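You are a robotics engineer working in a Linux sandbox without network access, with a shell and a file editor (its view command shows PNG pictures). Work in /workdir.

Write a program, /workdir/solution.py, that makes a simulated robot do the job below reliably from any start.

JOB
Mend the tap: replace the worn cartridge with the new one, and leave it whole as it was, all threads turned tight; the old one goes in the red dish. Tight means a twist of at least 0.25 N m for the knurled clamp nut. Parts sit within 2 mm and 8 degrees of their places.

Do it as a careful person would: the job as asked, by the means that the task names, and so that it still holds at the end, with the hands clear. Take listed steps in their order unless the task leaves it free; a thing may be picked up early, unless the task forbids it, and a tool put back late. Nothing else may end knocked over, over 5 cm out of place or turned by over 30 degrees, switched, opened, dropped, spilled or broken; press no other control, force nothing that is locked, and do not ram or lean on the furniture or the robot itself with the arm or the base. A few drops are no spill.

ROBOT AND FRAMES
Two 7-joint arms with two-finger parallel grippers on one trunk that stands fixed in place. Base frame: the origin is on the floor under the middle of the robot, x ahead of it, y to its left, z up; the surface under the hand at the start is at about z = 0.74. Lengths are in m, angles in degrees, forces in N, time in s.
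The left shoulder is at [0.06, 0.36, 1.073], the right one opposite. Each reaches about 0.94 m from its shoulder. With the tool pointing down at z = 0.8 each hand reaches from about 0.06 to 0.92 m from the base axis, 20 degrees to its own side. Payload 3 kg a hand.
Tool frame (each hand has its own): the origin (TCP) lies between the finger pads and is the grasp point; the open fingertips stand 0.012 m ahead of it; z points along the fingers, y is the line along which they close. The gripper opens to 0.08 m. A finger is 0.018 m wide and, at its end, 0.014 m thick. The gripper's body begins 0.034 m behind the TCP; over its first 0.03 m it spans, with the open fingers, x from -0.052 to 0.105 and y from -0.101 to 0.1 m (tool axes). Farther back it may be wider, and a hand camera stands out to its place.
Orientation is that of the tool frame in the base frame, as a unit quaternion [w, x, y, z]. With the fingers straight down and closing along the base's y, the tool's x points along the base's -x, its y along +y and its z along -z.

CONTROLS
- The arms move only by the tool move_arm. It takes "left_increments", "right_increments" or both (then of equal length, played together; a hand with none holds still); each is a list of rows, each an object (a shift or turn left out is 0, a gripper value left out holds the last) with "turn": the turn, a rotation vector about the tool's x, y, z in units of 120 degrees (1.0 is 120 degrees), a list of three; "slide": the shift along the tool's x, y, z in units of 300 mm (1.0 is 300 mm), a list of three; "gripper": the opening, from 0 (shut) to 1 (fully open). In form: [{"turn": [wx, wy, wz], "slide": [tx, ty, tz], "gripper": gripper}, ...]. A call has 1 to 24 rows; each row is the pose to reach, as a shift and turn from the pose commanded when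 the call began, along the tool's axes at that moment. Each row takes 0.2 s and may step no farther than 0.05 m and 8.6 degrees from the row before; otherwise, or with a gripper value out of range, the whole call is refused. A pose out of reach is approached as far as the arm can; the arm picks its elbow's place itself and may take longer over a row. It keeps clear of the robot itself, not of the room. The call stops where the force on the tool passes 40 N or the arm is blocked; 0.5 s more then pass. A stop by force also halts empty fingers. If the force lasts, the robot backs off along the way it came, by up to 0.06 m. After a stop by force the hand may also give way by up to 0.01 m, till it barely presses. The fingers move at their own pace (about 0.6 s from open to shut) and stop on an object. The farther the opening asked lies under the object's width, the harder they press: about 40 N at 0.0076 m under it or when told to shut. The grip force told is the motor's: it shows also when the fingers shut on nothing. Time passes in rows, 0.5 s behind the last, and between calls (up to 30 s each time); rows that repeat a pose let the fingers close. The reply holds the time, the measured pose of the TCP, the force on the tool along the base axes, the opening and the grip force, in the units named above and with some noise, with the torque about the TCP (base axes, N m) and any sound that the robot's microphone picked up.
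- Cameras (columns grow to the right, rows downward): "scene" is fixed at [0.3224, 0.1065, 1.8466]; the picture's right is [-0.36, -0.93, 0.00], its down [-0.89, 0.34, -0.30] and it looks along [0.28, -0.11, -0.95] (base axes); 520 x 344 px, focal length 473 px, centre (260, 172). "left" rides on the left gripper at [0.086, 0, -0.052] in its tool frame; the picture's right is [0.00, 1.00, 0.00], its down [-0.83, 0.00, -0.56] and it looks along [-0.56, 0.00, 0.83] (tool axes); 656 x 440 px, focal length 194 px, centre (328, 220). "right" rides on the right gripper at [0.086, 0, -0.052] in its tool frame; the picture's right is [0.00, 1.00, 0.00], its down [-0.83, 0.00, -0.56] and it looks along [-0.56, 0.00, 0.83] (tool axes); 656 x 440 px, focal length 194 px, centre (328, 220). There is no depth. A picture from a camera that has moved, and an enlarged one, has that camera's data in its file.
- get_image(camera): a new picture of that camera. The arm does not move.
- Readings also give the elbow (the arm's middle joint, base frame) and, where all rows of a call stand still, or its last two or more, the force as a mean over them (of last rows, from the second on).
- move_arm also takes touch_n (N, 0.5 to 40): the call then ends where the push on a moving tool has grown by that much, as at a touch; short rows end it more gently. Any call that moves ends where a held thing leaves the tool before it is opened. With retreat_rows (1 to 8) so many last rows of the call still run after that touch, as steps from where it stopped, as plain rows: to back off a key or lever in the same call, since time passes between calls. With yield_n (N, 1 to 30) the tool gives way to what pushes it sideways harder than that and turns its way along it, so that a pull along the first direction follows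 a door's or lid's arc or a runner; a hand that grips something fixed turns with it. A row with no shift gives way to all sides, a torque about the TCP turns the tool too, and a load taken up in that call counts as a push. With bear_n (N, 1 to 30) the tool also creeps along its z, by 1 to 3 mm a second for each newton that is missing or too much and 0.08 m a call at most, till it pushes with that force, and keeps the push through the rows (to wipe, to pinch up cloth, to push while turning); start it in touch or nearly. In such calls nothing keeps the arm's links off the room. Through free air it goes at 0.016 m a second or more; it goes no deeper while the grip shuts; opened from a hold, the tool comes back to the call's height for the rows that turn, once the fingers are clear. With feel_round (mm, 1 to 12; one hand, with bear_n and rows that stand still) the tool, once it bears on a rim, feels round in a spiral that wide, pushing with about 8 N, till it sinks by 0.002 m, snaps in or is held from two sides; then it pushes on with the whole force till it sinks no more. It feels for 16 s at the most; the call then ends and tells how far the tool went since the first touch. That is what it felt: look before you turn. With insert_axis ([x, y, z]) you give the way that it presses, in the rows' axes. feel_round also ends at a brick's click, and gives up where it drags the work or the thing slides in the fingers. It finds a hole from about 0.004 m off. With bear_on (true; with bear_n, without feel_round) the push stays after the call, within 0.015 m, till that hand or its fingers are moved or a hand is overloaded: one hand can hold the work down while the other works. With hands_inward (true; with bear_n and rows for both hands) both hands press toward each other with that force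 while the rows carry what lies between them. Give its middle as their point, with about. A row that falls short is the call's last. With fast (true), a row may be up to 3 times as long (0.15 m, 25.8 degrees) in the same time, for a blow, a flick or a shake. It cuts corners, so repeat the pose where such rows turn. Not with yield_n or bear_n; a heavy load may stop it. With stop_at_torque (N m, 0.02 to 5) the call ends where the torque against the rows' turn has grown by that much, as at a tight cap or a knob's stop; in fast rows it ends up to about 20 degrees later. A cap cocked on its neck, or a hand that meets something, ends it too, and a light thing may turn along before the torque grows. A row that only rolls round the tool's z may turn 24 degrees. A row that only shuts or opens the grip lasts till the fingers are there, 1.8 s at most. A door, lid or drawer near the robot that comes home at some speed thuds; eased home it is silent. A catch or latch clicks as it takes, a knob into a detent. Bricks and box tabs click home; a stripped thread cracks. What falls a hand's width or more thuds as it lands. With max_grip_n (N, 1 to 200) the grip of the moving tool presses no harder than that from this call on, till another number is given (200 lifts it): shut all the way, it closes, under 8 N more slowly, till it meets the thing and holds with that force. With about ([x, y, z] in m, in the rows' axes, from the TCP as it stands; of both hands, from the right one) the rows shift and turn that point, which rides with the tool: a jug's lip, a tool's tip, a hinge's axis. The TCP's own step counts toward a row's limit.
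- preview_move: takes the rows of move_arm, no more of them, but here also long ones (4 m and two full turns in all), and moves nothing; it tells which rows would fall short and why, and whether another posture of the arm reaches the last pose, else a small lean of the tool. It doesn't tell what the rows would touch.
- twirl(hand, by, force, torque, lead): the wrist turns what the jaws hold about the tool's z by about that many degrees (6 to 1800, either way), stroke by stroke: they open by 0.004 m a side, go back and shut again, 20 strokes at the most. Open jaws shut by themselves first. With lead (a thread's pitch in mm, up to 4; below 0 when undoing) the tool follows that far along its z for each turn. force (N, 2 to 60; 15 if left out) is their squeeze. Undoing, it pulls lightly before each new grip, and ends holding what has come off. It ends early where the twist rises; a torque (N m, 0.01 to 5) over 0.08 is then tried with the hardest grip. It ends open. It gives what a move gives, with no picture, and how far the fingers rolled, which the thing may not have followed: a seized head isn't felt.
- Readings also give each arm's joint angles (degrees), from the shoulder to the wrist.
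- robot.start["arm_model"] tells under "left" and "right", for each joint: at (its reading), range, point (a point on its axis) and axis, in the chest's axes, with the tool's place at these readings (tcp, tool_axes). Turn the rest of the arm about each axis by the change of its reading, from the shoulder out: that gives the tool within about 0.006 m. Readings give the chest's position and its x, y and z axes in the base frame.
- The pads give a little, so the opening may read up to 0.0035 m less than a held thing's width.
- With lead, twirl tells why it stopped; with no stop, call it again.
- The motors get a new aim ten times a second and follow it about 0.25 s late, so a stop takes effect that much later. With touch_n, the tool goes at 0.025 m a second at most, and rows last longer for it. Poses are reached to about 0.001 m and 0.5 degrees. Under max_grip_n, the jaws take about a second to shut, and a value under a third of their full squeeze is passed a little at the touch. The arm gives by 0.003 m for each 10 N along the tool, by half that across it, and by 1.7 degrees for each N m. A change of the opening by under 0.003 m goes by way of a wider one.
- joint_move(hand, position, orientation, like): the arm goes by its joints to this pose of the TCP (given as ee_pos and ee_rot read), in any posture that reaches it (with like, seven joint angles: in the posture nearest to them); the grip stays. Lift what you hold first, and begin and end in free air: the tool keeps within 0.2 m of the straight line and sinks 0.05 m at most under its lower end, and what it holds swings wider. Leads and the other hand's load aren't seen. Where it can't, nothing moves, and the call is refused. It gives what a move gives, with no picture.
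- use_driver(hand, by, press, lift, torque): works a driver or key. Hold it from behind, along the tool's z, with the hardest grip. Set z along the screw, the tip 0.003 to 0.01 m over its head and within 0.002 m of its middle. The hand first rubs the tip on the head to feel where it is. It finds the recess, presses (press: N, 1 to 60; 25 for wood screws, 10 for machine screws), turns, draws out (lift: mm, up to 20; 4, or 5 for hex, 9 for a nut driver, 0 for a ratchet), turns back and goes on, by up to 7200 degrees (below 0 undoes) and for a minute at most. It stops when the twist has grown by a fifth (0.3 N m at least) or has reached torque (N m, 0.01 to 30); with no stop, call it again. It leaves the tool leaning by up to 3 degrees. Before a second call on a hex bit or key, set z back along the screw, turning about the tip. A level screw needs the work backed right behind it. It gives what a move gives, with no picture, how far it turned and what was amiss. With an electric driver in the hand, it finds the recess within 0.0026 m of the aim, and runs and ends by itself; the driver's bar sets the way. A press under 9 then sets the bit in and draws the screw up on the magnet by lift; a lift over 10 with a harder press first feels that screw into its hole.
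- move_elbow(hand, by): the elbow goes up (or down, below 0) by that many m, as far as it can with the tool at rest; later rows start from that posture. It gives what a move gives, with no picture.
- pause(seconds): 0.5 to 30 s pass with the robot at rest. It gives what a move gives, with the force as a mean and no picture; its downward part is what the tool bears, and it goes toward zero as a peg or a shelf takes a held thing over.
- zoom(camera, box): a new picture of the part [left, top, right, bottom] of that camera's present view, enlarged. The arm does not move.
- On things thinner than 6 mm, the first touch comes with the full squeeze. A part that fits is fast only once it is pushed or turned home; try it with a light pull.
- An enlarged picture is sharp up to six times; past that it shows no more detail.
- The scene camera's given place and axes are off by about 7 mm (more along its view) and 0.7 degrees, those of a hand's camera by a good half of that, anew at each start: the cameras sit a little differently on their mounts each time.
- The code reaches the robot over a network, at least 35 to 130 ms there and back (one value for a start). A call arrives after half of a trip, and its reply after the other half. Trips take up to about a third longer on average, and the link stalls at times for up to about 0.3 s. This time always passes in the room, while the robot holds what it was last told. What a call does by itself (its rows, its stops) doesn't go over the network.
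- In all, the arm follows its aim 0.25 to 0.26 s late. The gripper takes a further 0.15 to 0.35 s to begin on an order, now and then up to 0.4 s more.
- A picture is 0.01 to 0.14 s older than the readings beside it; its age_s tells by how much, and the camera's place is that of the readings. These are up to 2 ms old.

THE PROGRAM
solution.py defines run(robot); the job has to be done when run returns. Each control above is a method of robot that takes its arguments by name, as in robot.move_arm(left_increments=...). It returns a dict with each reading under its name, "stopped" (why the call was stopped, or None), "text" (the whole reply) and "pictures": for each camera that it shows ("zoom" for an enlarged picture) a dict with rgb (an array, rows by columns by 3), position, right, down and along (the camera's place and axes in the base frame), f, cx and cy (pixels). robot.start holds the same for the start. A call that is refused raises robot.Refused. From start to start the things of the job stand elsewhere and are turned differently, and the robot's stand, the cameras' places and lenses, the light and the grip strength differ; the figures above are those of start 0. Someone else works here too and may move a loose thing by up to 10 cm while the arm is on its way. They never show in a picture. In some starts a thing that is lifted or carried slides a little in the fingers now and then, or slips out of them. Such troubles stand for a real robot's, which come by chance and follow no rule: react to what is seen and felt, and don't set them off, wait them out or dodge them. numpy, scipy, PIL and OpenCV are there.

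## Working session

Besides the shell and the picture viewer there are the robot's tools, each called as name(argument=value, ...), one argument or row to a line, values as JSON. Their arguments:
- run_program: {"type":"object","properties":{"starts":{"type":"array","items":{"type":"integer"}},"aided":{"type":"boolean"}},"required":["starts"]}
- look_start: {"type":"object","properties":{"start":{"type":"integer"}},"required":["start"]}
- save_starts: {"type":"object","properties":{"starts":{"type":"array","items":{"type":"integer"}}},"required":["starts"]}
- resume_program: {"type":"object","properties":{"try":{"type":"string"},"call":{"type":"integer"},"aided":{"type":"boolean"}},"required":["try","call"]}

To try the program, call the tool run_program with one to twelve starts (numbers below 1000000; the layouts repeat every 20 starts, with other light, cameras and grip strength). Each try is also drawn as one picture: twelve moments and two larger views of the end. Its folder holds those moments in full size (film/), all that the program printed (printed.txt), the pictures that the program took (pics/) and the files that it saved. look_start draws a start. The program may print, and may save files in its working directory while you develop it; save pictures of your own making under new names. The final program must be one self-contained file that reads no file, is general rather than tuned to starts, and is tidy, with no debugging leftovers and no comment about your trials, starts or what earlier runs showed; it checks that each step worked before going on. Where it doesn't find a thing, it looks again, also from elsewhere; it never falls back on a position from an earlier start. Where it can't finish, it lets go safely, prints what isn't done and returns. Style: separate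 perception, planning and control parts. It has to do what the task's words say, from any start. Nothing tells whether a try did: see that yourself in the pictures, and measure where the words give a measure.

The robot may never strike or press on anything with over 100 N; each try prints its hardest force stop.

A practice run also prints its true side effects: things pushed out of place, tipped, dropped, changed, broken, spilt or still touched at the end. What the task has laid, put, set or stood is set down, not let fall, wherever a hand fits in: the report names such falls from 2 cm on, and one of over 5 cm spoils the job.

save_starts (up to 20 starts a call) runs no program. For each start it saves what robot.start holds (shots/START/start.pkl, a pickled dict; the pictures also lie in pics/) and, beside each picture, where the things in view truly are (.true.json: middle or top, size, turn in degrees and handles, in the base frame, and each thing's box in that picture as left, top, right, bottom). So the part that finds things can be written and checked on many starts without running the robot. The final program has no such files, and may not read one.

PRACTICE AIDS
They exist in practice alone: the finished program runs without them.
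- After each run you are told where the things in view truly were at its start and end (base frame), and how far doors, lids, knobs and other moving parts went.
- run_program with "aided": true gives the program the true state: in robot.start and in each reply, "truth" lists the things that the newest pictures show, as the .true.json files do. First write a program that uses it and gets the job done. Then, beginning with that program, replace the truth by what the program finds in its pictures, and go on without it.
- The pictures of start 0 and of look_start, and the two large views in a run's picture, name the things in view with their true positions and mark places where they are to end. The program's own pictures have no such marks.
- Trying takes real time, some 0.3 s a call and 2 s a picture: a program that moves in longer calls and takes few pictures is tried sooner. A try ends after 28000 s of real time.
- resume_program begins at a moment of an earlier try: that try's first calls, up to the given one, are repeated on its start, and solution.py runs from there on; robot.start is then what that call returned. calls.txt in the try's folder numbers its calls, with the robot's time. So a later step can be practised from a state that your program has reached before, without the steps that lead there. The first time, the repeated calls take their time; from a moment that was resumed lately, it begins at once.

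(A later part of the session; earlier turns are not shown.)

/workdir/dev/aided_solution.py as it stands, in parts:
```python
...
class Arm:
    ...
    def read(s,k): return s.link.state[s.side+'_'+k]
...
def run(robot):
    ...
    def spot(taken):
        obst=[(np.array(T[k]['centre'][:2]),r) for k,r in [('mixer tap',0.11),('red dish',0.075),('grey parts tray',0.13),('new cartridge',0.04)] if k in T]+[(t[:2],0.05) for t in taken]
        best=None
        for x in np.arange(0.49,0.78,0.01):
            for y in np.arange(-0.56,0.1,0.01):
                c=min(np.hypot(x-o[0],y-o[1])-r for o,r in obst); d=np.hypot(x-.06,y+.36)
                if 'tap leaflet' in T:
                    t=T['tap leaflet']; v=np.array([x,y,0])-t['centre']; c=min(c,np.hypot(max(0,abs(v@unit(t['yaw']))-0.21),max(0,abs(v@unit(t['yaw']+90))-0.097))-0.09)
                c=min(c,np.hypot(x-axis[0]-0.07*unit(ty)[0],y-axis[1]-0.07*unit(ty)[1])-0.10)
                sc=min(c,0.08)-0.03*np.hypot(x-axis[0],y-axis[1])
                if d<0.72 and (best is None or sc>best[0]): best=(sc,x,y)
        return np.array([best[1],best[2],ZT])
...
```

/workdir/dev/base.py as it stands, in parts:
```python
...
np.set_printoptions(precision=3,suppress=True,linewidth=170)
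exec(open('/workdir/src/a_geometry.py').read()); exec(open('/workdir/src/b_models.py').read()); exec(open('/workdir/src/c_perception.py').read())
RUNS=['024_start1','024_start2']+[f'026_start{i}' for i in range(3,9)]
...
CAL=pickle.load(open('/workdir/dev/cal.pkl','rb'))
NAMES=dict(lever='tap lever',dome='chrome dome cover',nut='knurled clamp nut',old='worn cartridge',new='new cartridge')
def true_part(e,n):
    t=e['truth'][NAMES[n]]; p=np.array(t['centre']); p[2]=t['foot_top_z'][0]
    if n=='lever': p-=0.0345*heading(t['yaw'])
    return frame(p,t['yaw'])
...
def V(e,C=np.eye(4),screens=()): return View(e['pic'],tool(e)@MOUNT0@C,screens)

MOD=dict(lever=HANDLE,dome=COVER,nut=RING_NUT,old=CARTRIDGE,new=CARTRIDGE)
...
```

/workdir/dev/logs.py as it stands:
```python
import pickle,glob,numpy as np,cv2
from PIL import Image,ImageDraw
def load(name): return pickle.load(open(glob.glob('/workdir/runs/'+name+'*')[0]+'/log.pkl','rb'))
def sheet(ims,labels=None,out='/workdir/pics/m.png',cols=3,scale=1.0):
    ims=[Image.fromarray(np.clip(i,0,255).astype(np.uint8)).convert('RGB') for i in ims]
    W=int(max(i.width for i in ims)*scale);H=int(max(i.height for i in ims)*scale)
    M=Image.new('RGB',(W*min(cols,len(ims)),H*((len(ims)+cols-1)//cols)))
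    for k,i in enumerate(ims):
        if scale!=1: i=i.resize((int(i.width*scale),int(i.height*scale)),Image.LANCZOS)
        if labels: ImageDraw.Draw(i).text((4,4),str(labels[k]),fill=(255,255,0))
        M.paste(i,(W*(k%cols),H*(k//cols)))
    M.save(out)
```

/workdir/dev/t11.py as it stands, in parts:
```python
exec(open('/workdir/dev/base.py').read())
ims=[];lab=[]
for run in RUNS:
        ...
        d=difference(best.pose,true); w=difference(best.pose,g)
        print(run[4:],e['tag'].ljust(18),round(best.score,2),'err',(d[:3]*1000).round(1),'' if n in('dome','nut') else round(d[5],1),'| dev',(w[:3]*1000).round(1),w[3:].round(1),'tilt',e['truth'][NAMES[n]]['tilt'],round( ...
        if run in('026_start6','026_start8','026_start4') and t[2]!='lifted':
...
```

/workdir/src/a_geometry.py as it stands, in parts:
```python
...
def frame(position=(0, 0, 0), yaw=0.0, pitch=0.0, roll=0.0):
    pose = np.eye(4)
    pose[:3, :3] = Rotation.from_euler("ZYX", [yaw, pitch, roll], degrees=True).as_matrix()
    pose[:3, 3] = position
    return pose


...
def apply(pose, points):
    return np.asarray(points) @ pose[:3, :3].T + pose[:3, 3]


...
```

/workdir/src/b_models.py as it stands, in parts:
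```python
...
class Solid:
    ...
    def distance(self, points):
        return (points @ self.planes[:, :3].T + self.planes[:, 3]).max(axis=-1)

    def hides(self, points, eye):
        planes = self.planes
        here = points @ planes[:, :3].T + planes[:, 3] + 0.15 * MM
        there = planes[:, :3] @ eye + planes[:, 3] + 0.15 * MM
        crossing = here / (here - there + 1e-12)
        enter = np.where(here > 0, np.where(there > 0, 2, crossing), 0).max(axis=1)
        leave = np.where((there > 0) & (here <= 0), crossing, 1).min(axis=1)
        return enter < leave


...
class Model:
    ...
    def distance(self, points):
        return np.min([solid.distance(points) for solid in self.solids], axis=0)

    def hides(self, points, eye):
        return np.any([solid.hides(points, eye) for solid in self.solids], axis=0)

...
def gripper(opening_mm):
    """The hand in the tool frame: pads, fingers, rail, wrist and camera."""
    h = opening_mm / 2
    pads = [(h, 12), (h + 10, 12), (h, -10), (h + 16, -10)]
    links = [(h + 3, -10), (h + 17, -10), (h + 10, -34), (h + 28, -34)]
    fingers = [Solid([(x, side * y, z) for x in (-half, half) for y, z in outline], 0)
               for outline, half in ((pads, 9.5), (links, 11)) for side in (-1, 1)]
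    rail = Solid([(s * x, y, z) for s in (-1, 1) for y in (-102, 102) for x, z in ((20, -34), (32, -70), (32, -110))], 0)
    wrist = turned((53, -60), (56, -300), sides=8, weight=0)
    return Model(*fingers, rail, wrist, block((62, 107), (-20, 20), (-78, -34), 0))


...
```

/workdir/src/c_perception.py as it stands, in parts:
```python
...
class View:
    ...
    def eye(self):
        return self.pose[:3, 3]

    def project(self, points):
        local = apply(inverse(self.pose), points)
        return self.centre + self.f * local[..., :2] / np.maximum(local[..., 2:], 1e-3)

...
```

View /workdir/pics/m.png

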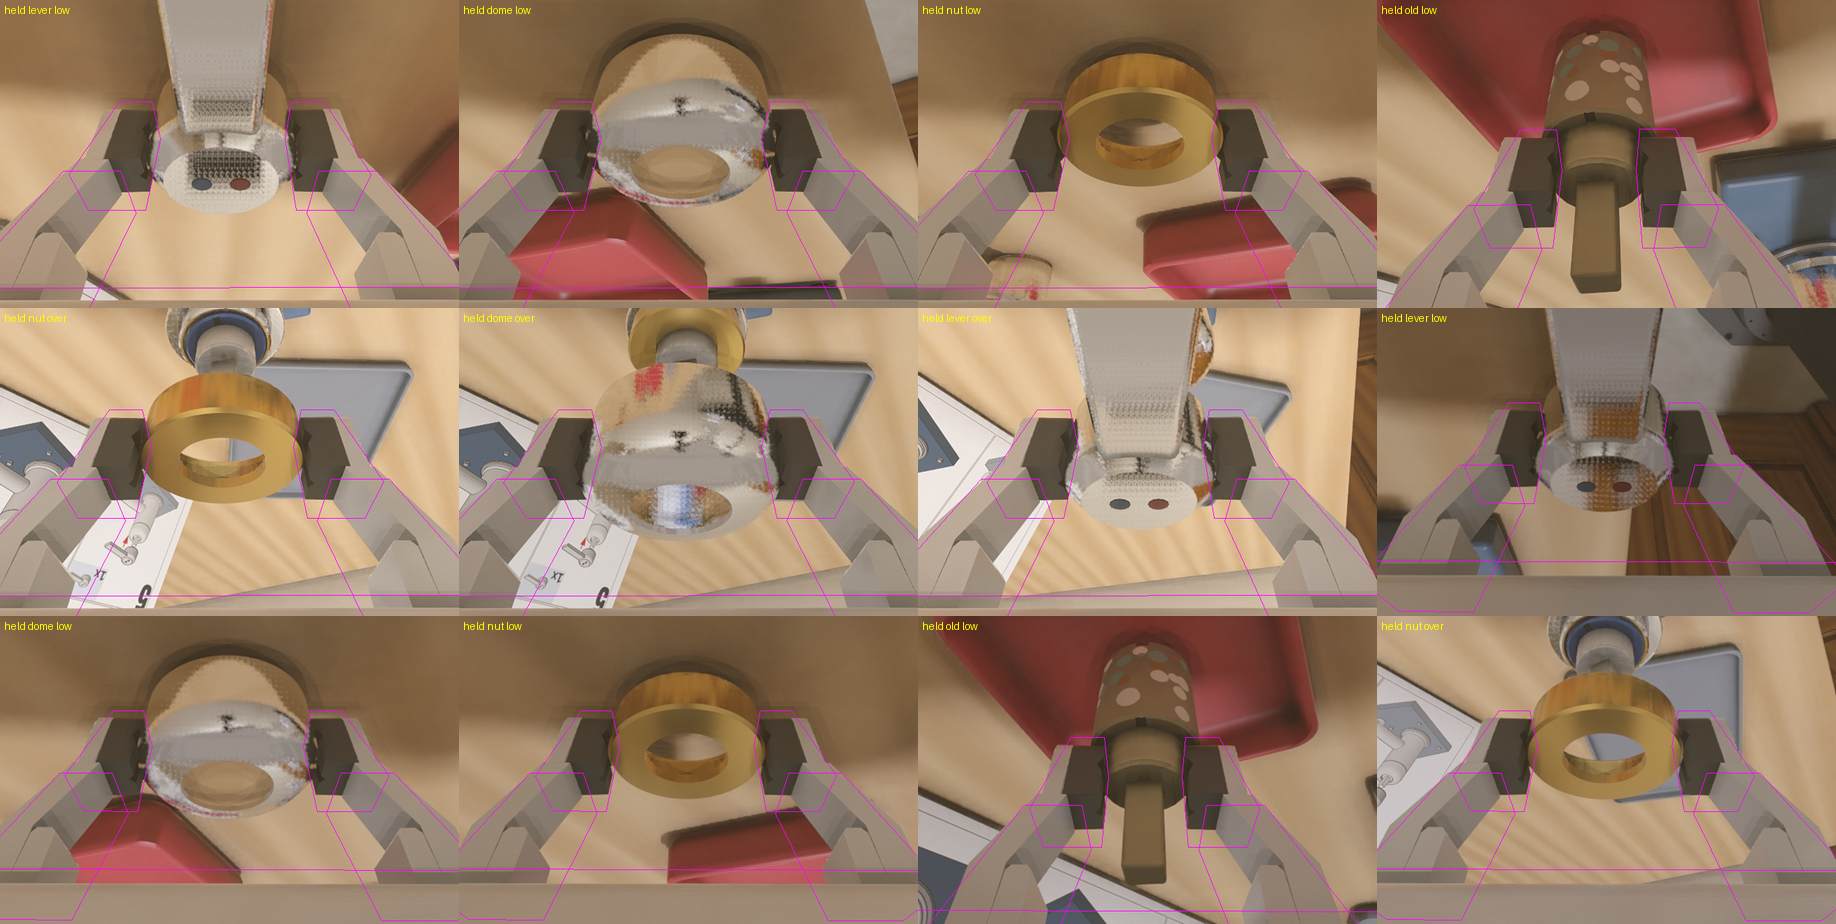

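```bash
cd /workdir; python - <<'E'
s=open('src/b_models.py').read()
s=s.replace("""    def hides(self, points, eye):
        return np.any([solid.hides(points, eye) for solid in self.solids], axis=0)""","""    def hides(self, points, eye):
        return np.any([solid.hides(points, eye) for solid in self.solids if solid.distance(eye) > 0], axis=0)""")
s=s.replace("links = [(h + 3, -10), (h + 17, -10), (h + 10, -34), (h + 28, -34)]","links = [(h + 5, -10), (h + 16, -10), (h + 16, -34), (h + 28, -34)]")
open('src/b_models.py','w').write(s)
s=open('dev/t11.py').read()
s=s.replace("        print(run[4:]","        R.setdefault(n,[]).append([best.score,*d[:3]*1000,0 if n in('dome','nut') else d[5],np.hypot(*w[3:5])-e['truth'][NAMES[n]]['tilt']])\n        if np.abs(d[:3]).max()>.0011 or abs(R[n][-1][4])>1.5 or abs(R[n][-1][5])>1.5: print(run[4:]").replace("ims=[];lab=[]","ims=[];lab=[];R={}")
s+="for n,r in R.items(): r=np.array(r); print(n,len(r),'min score',r[:,0].min().round(2),'mean',r.mean(0).round(2),'std',r.std(0).round(2))\n"
open('dev/t11.py','w').write(s)
E
python dev/t11.py
```

```text
start1 held lever low     0.38 err [ 0.2 -0.7 -1.7] -0.4 | dev [-0.7  0.  -0.5] [-0.  -0.1 -0.4] tilt 2 0.2
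start1 held dome low      0.32 err [ 0.1 -0.4 -1.9]  | dev [ 0.8  0.1 -1.6] [-0.   0.2 -0. ] tilt 0 0.1
start1 held old lifted    0.42 err [ 0.1  0.  -1.2] 0.2 | dev [-2.  -0.5 -0.2] [ 0.7 -1.  -0.1] tilt 0 0.2
start1 held old low       0.41 err [ 0.1 -1.1 -1.1] -0.3 | dev [-1.7 -0.5 -0.1] [ 0.8 -0.7 -0. ] tilt 1 0.2
start2 held old lifted    0.43 err [-1.5  0.2 -0.5] -0.2 | dev [-2.3 -0.1 -0.3] [-0.  -1.4 -0.5] tilt 0 0.2
start2 held nut lifted    0.48 err [-1.1 -0.2  0.3]  | dev [-0.7 -0.1  0.5] [ 0.1 -0.6 -0. ] tilt 0 0.1
start4 held lever low     0.39 err [-0.5  0.5 -6.2] 0.1 | dev [0.9 0.1 1.3] [-0.1 -3.6  0.1] tilt 4 0.2
start4 held nut lifted    0.43 err [-1.1  0.1  0.1]  | dev [-2.6 -0.   1.3] [ 0.2 -0.1 -0. ] tilt 0 0.1
start5 held old low       0.45 err [-1.2 -0.  -0.3] -0.0 | dev [ 0.2 -0.3  2. ] [ 0.4 -1.1  1. ] tilt 1 0.2
start6 held lever low     0.4 err [-1.5 -0.8  0.5] 0.0 | dev [-1.1 -0.2  0.8] [ 0.3 -0.4  0.2] tilt 0 0.2
start7 held nut low       0.49 err [-1.3 -0.3 -0.1]  | dev [-0.1 -0.1  1.3] [ 0.2 -0.7 -0. ] tilt 1 0.1
start7 held old lifted    0.45 err [ 0.1  0.1 -1.2] 0.7 | dev [-0.4  0.3 -0.9] [-0.5 -0.9  0.6] tilt 1 0.2
lever 26 min score 0.37 mean [ 0.41 -0.22 -0.15 -0.25  0.04  0.2 ] std [0.02 0.59 0.37 1.27 0.26 0.48]
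dome 26 min score 0.3 mean [ 0.35  0.12 -0.07 -0.23  0.    0.17] std [0.03 0.36 0.25 0.42 0.   0.19]
nut 26 min score 0.43 mean [ 0.47 -0.68 -0.02  0.16  0.    0.2 ] std [0.03 0.37 0.27 0.46 0.   0.34]
old 14 min score 0.38 mean [ 0.42 -0.47 -0.1  -0.46  0.14  0.54] std [0.02 0.5  0.39 0.44 0.56 0.59]
```

```bash
cd /workdir; cat > dev/t12.py <<'E'
exec(open('/workdir/dev/base.py').read())
def sil(v,pts):
    m=np.zeros(v.rgb.shape[:2],np.uint8); cv2.fillConvexPoly(m,cv2.convexHull(v.project(pts).astype(np.int32)),1); return cv2.erode(m,np.ones((3,3),np.uint8))>0
W=900; img=np.full((W,W,3),255,np.uint8)
cols=dict(wood=(230,200,150),nut=(200,160,0),dome=(120,120,120),old=(90,50,0),new=(0,0,255),dish=(255,0,0),tray=(0,200,200),plate=(150,0,200),out=(0,200,0))
def put(k,px,n=400):
    px=px[np.random.randint(len(px),size=n)]+1; a=np.log(px[:,0]/px[:,1]); b=np.log(px[:,1]/px[:,2])
    u=((a+.8)*400).astype(int).clip(0,W-1); w=(W-1-(b+.9)*400).astype(int).clip(0,W-1); img[w,u]=cols[k]; return np.median(a).round(2),np.median(b).round(2)
for run in RUNS:
    L=load(run); C,T=CAL[run]; out={}
    for e in L[:2]:
        v=V(e,C if e['side']=='right' else np.eye(4)); s=1 if e['side']=='left' else -1
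        out['wood'+e['side'][0]]=put('wood',v.rgb[sil(v,np.array([[x,s*y,.74] for x in(.45,.75) for y in(.48,.55)]))],1000)
        put('out',v.rgb[sil(v,np.array([[x,y,.74] for x in(.26,.29) for y in(-.2,.7)]))],600)
    for k,n,h in(('dish','red dish',.05),('tray','grey parts tray',.07)):
        t=e['truth'][n]; out[k]=put(k,v.rgb[sil(v,apply(frame(t['centre'],t['yaw']),[[a*h,b*h,0] for a in(-1,1) for b in(-1,1)]))])
    out['plate']=put('plate',v.rgb[sil(v,apply(T,[[a,b,.018] for a in(-.06,.1) for b in(-.05,-.035)]))])
    for e in L:
        t=e['tag'].split()
        if t[0] in('put','hover') and t[1]!='lever':
            v=V(e,C if e['side']=='right' else np.eye(4)); out[t[1]]=put(t[1],v.rgb[sil(v,apply(true_part(e,t[1]),MOD[t[1]].solids[0].hull.points))])
    print(run,{k:tuple(map(lambda x:round(float(x),2),v)) for k,v in out.items()})
for g in np.arange(-.8,1.4,.2):
    cv2.putText(img,f'{g:.1f}',(int((g+.8)*400)-10,W-5),0,.4,(0,0,0)); cv2.putText(img,f'{g:.1f}',(0,int(W-(g+.9)*400)),0,.4,(0,0,0))
sheet([cv2.erode(img,np.ones((2,2),np.uint8))])
E
python dev/t12.py
```

```text
024_start1 {'woodl': (0.14, 0.28), 'woodr': (0.18, 0.27), 'dish': (0.73, 0.12), 'tray': (0.03, -0.02), 'plate': (-0.04, -0.09), 'dome': (0.14, 0.18), 'nut': (0.27, 0.65), 'old': (0.23, 0.37), 'new': (0.05, 0.07)}
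024_start2 {'woodl': (0.2, 0.32), 'woodr': (0.17, 0.27), 'dish': (0.64, -0.02), 'tray': (0.0, -0.04), 'plate': (-0.11, -0.15), 'dome': (0.14, 0.23), 'nut': (0.21, 0.57), 'old': (0.19, 0.34), 'new': (0.07, 0.07)}Traceback (most recent call last):
  File "/workdir/dev/t12.py", line 14, in <module>
    put('out',v.rgb[sil(v,np.array([[x,y,.74] for x in(.26,.29) for y in(-.2,.7)]))],600)
    ~~~^^^^^^^^^^^^^^^^^^^^^^^^^^^^^^^^^^^^^^^^^^^^^^^^^^^^^^^^^^^^^^^^^^^^^^^^^^^^^^^^^^
  File "/workdir/dev/t12.py", line 7, in put
    px=px[np.random.randint(len(px),size=n)]+1; a=np.log(px[:,0]/px[:,1]); b=np.log(px[:,1]/px[:,2])
          ~~~~~~~~~~~~~~~~~^^^^^^^^^^^^^^^^
  File "numpy/random/mtrand.pyx", line 796, in numpy.random.mtrand.RandomState.randint
  File "numpy/random/_bounded_integers.pyx", line 1334, in numpy.random._bounded_integers._rand_int64
ValueError: high <= 0
```

View /workdir/pics/m.png

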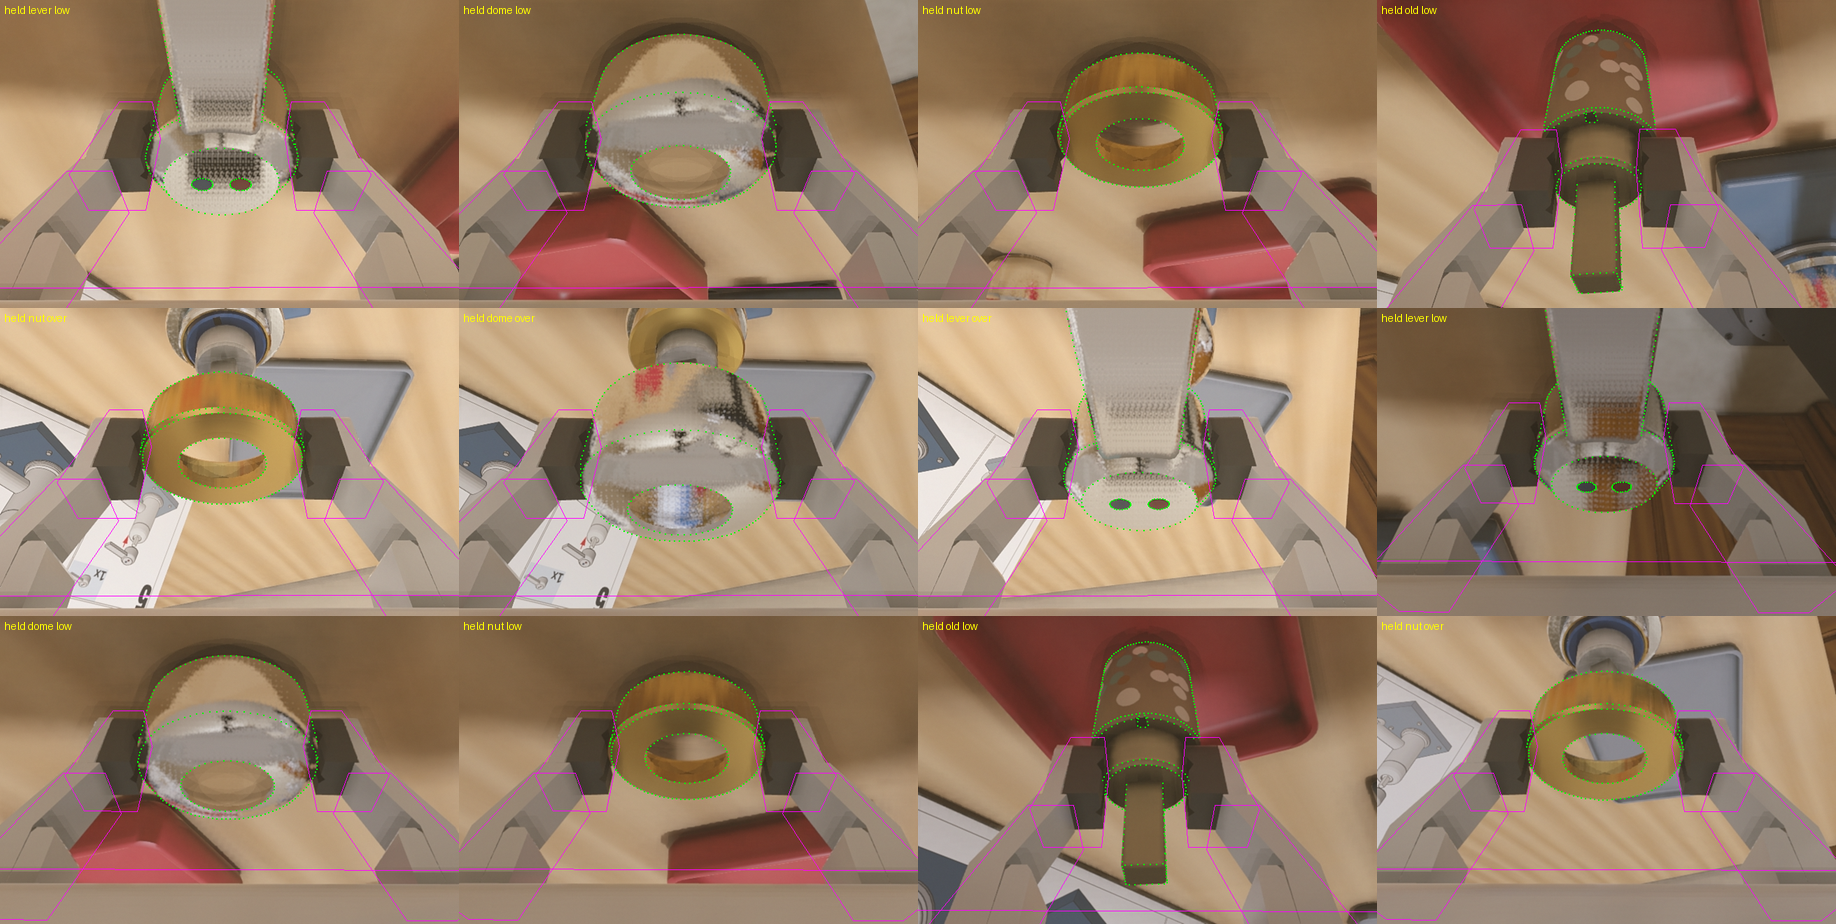

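```bash
cd /workdir; sed -i "s/^def put(k,px,n=400):/def put(k,px,n=400):\n    if not len(px): return (0,0)/; s/for x in(.26,.29)/for x in(.27,.31)/" dev/t12.py; python dev/t12.py && python -c "
from PIL import Image; Image.open('pics/m.png').crop((0,100,900,900)).save('pics/m.png')"
```

```text
024_start1 {'woodl': (0.15, 0.29), 'woodr': (0.18, 0.27), 'dish': (0.74, 0.13), 'tray': (0.03, -0.02), 'plate': (-0.04, -0.09), 'dome': (0.15, 0.19), 'nut': (0.28, 0.65), 'old': (0.22, 0.36), 'new': (0.05, 0.06)}
024_start2 {'woodl': (0.2, 0.33), 'woodr': (0.17, 0.27), 'dish': (0.64, -0.02), 'tray': (0.0, -0.04), 'plate': (-0.12, -0.15), 'dome': (0.13, 0.23), 'nut': (0.2, 0.57), 'old': (0.19, 0.34), 'new': (0.08, 0.08)}
026_start3 {'woodl': (0.21, 0.32), 'woodr': (0.16, 0.26), 'dish': (0.62, 0.07), 'tray': (0.0, -0.04), 'plate': (-0.12, -0.15)}
026_start4 {'woodl': (0.23, 0.33), 'woodr': (0.17, 0.27), 'dish': (0.67, 0.03), 'tray': (0.01, -0.02), 'plate': (-0.06, -0.12), 'dome': (0.15, 0.23), 'nut': (0.23, 0.61), 'old': (0.21, 0.37), 'new': (0.05, 0.02)}
026_start5 {'woodl': (0.2, 0.32), 'woodr': (0.23, 0.34), 'dish': (0.54, 0.04), 'tray': (0.05, 0.03), 'plate': (-0.03, -0.08), 'dome': (0.19, 0.26), 'nut': (0.28, 0.68), 'old': (0.23, 0.4), 'new': (0.04, 0.03)}Traceback (most recent call last):
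  File "/workdir/dev/t12.py", line 17, in <module>
    t=e['truth'][n]; out[k]=put(k,v.rgb[sil(v,apply(frame(t['centre'],t['yaw']),[[a*h,b*h,0] for a in(-1,1) for b in(-1,1)]))])
      ~~~~~~~~~~^^^
KeyError: 'red dish'
```

View /workdir/pics/m.png

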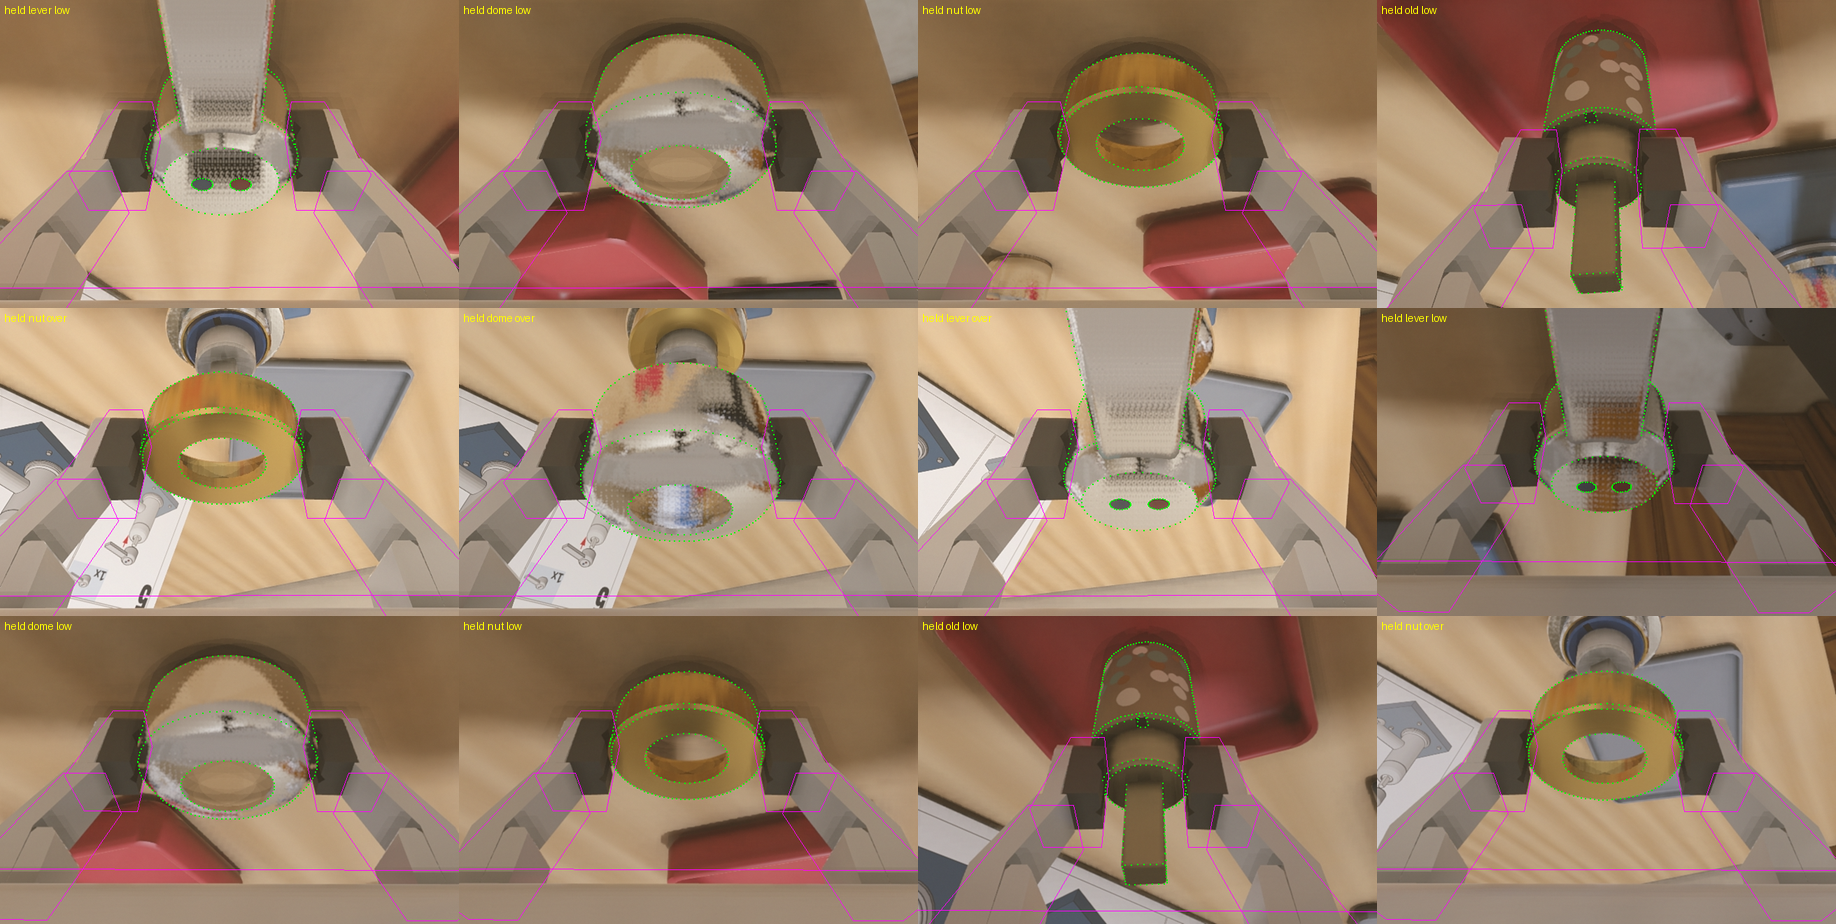

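```bash
cd /workdir && ls . src dev runs && cat src/a_geometry.py src/b_models.py
```

```text
.:
dev
pics
runs
shots
solution.py
src
start0

dev:
aided.py
aided_solution.py
base.py
cal.pkl
ctl.py
dims.pkl
logs.py
mk.sh
mont.py
pm.py
t1.py
t10.py
t11.py
t12.py
t2.py
t3.py
t4.py
t5.py
t6.py
t7.py
t8.py
t9.py
xlib.py

runs:
002_start0
003_start0
004_start0
005_start0
006_start0
007_start0
008_start0
009_start0
010_start0
011_start0
012_start0
013_start0
014_start0
015_start0
016_start0
017_start0
018_start0
019_start0
020_start0
021_start0
022_start0
023_start0
024_start1
024_start2
025_start2
026_start3
026_start4
026_start5
026_start6
026_start7
026_start8
027_start3

src:
a_geometry.py
b_models.py
c_perception.py
"""Mend the mixer tap: change the worn cartridge for the new one and fit all parts again.

Geometry and models say what the things are like, perception finds them in pictures,
planning chooses hands, grips and places, control moves the arms, and the job ties them together.
"""
import functools
import itertools
from dataclasses import dataclass

import cv2
import numpy as np
from scipy import ndimage
from scipy.optimize import least_squares
from scipy.spatial import ConvexHull, cKDTree
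from scipy.spatial.transform import Rotation

# ======================================================================================
# Geometry: poses are 4 x 4 matrices, lengths are in m and angles in degrees
# ======================================================================================

MM = 0.001
UP = np.array([0.0, 0.0, 1.0])


class Trouble(Exception):
    """A step did not work; the text says what is amiss."""


def wrap(angle, period=360):
    return (angle + period / 2) % period - period / 2


def heading(yaw):
    return np.array([np.cos(np.radians(yaw)), np.sin(np.radians(yaw)), 0.0])


def frame(position=(0, 0, 0), yaw=0.0, pitch=0.0, roll=0.0):
    pose = np.eye(4)
    pose[:3, :3] = Rotation.from_euler("ZYX", [yaw, pitch, roll], degrees=True).as_matrix()
    pose[:3, 3] = position
    return pose


def inverse(pose):
    result = np.eye(4)
    result[:3, :3] = pose[:3, :3].T
    result[:3, 3] = -pose[:3, :3].T @ pose[:3, 3]
    return result


def apply(pose, points):
    return np.asarray(points) @ pose[:3, :3].T + pose[:3, 3]


def nudged(pose, step):
    """The pose shifted by step[:3] and turned about its origin by step[3:], in the outer axes."""
    result = pose.copy()
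    result[:3, :3] = Rotation.from_rotvec(step[3:], degrees=True).as_matrix() @ pose[:3, :3]
    result[:3, 3] += step[:3]
    return result


def difference(pose, origin):
    """The step that nudges origin onto pose."""
    turn = Rotation.from_matrix(pose[:3, :3] @ origin[:3, :3].T).as_rotvec(degrees=True)
    return np.r_[pose[:3, 3] - origin[:3, 3], turn]


def shifted(pose, shift):
    return frame(shift) @ pose


def yaw_of(pose):
    return np.degrees(np.arctan2(pose[1, 0], pose[0, 0]))


def tilt_of(pose):
    return np.degrees(np.arccos(np.clip(pose[2, 2], -1, 1)))


def flat_distance(a, b):
    return float(np.hypot(a[0] - b[0], a[1] - b[1]))


# ======================================================================================
# Models: the shapes of the things, as unions of convex solids
# ======================================================================================


class Solid:
    """A convex piece of a model, given by its corners in mm; weight tells how much its edges count."""

    def __init__(self, corners, weight=1.0):
        self.hull, self.weight = ConvexHull(np.asarray(corners, float) * MM), weight
        self.planes = np.unique(self.hull.equations.round(6), axis=0)

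    def edges(self):
        """Each edge as its two ends, the normals of the faces that meet in it, and its weight."""
        normals = self.hull.equations[:, :3]
        for i, (corners, neighbours) in enumerate(zip(self.hull.simplices, self.hull.neighbors)):
            for k, j in enumerate(neighbours):
                if j > i and normals[i] @ normals[j] < 0.9999:
                    yield (*self.hull.points[np.delete(corners, k)], normals[i], normals[j], self.weight)

    def distance(self, points):
        return (points @ self.planes[:, :3].T + self.planes[:, 3]).max(axis=-1)

    def hides(self, points, eye):
        planes = self.planes
        here = points @ planes[:, :3].T + planes[:, 3] + 0.15 * MM
        there = planes[:, :3] @ eye + planes[:, 3] + 0.15 * MM
        crossing = here / (here - there + 1e-12)
        enter = np.where(here > 0, np.where(there > 0, 2, crossing), 0).max(axis=1)
        leave = np.where((there > 0) & (here <= 0), crossing, 1).min(axis=1)
        return enter < leave


class Loop:
    """A closed line on a level face that looks up (side 1) or down: a mark or the rim of a hole."""

    def __init__(self, corners, side=1, weight=1.0):
        self.corners, self.normal, self.weight = np.asarray(corners, float) * MM, side * UP, weight

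    def edges(self):
        for a, b in zip(self.corners, np.roll(self.corners, 1, axis=0)):
            yield a, b, self.normal, self.normal, self.weight


def ring(radius, z, at=(0, 0), sides=48, phase=0):
    angles = np.radians(phase + np.arange(sides) * 360 / sides)
    return np.c_[at[0] + radius * np.cos(angles), at[1] + radius * np.sin(angles), np.full(sides, z)]


def turned(*profile, weight=1.0, **form):
    """A solid about the z axis from (radius, height) pairs."""
    return Solid(np.vstack([ring(radius, z, **form) for radius, z in profile]), weight)


def block(xs, ys, zs, weight=1.0):
    return Solid(list(itertools.product(xs, ys, zs)), weight)


def rounded(xs, ys, zs, radius):
    """The corners of a box with rounded edges."""
    ball = np.vstack([ring(np.cos(a), np.sin(a), sides=16) for a in np.radians(np.arange(-90, 91, 22.5))])
    inner = itertools.product(*((low + radius, high - radius) for low, high in (xs, ys, zs)))
    return np.unique(np.vstack([corner + radius * ball for corner in inner]).round(4), axis=0)


def slanted(corners, height, pitch):
    return apply(frame((0, 0, height), pitch=pitch), corners)


class Model:
    """What shows of a thing: the creases and outlines of its solids, and the loops on them."""

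    def __init__(self, *pieces, spacing=1.5 * MM):
        self.pieces = pieces
        self.solids = [piece for piece in pieces if isinstance(piece, Solid)]
        self.corners = np.vstack([solid.hull.points for solid in self.solids])
        rows = [np.zeros((0, 15))]
        for a, b, one, other, weight in (edge for piece in pieces if piece.weight for edge in piece.edges()):
            length = np.linalg.norm(b - a)
            count = max(1, round(length / spacing))
            sharp = not 0.86 < one @ other < 0.99995
            rest = np.r_[(b - a) / length, one, other, sharp, length / count, weight]
            rows.append(np.c_[a + np.outer((np.arange(count) + 0.5) / count, b - a), np.tile(rest, (count, 1))])
        rows = np.vstack(rows)
        self.points, self.tangents, self.one, self.other = np.split(rows[:, :12], 4, axis=1)
        self.sharp, self.lengths, self.weights = rows[:, 12] > 0, rows[:, 13], rows[:, 14]

    def distance(self, points):
        return np.min([solid.distance(points) for solid in self.solids], axis=0)

    def hides(self, points, eye):
        return np.any([solid.hides(points, eye) for solid in self.solids if solid.distance(eye) > 0], axis=0)

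    def visible(self, eye):
        """The indices of the edge points that are seen from the eye."""
        rays = eye - self.points
        one, other = (self.one * rays).sum(axis=1) > 0, (self.other * rays).sum(axis=1) > 0
        chosen = np.flatnonzero(np.where(self.sharp, one | other, one != other))
        return chosen[~self.hides(self.points[chosen], eye)]


def pan(length, width, depth):
    """An open flat container."""
    x, y = length / 2, width / 2
    rim = [(a * (x - 4), b * (y - 4), depth) for a, b in ((1, 1), (-1, 1), (-1, -1), (1, -1))]
    return Model(Solid(rounded((-x, x), (-y, y), (0, depth), 2)), Loop(rim, weight=0.4), spacing=3 * MM)


@functools.cache
def gripper(opening_mm):
    """The hand in the tool frame: pads, fingers, rail, wrist and camera."""
    h = opening_mm / 2
    pads = [(h, 12), (h + 10, 12), (h, -10), (h + 16, -10)]
    links = [(h + 5, -10), (h + 16, -10), (h + 16, -34), (h + 28, -34)]
    fingers = [Solid([(x, side * y, z) for x in (-half, half) for y, z in outline], 0)
               for outline, half in ((pads, 9.5), (links, 11)) for side in (-1, 1)]
    rail = Solid([(s * x, y, z) for s in (-1, 1) for y in (-102, 102) for x, z in ((20, -34), (32, -70), (32, -110))], 0)
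    wrist = turned((53, -60), (56, -300), sides=8, weight=0)
    return Model(*fingers, rail, wrist, block((62, 107), (-20, 20), (-78, -34), 0))


TAP = Model(
    Solid(rounded((-65, 105), (-55, 55), (0, 18.3), 4.5)),
    *(turned((4.75, 17), (4.75, 22), at=(x, y), sides=6, phase=30, weight=3) for x in (-45, 45) for y in (-40, 40)),
    turned((35.9, 17), (35.9, 19.5), (31, 25.5), weight=0.5),
    turned((28, 25), (28, 107)),
    turned((20.5, 106), (20.5, 117), weight=0.5),
    Solid(slanted(np.vstack([ring(11.4, z, sides=24) for z in (15, 119)]), 59, 79.5), weight=0.5))
DISH = pan(120, 120, 22)
TRAY = pan(240, 170, 13)
CARTRIDGE = Model(
    turned((17.5, 0), (17.5, 38), (16.5, 39)),
    turned((12.5, 38), (12.5, 50), (11.4, 51)),
    block((-4.9, 4.9), (-4.9, 4.9), (50, 72.5)),
    *(Loop([(s * x, y, 39) for x, y in ((12.8, -1.5), (17.5, -1.5), (17.5, 1.5), (12.8, 1.5))], weight=3)
      for s in (-1, 1)))
RING_NUT = Model(turned((24.5, 0), (24.5, 13), (23.6, 14)), Loop(ring(13.1, 14)), Loop(ring(21, 0), side=-1))
COVER = Model(
    turned((28, 0), (28, 16.2), (26.8, 20.6), (23, 24), (13.8, 25.9)), Loop(ring(13.5, 25.9)), Loop(ring(26, 0), side=-1))
HANDLE = Model(
    turned((20.9, 0), (20.9, 21.4), (15, 27.2)),
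    Solid(slanted(rounded((12, 89.5), (-10, 10), (-4.6, 0), 2.2), 21.9, -8), weight=0.5),
    *(Loop(ring(2.75, 27.2, at=(0, y), sides=24), weight=3) for y in (-5, 5)))
```

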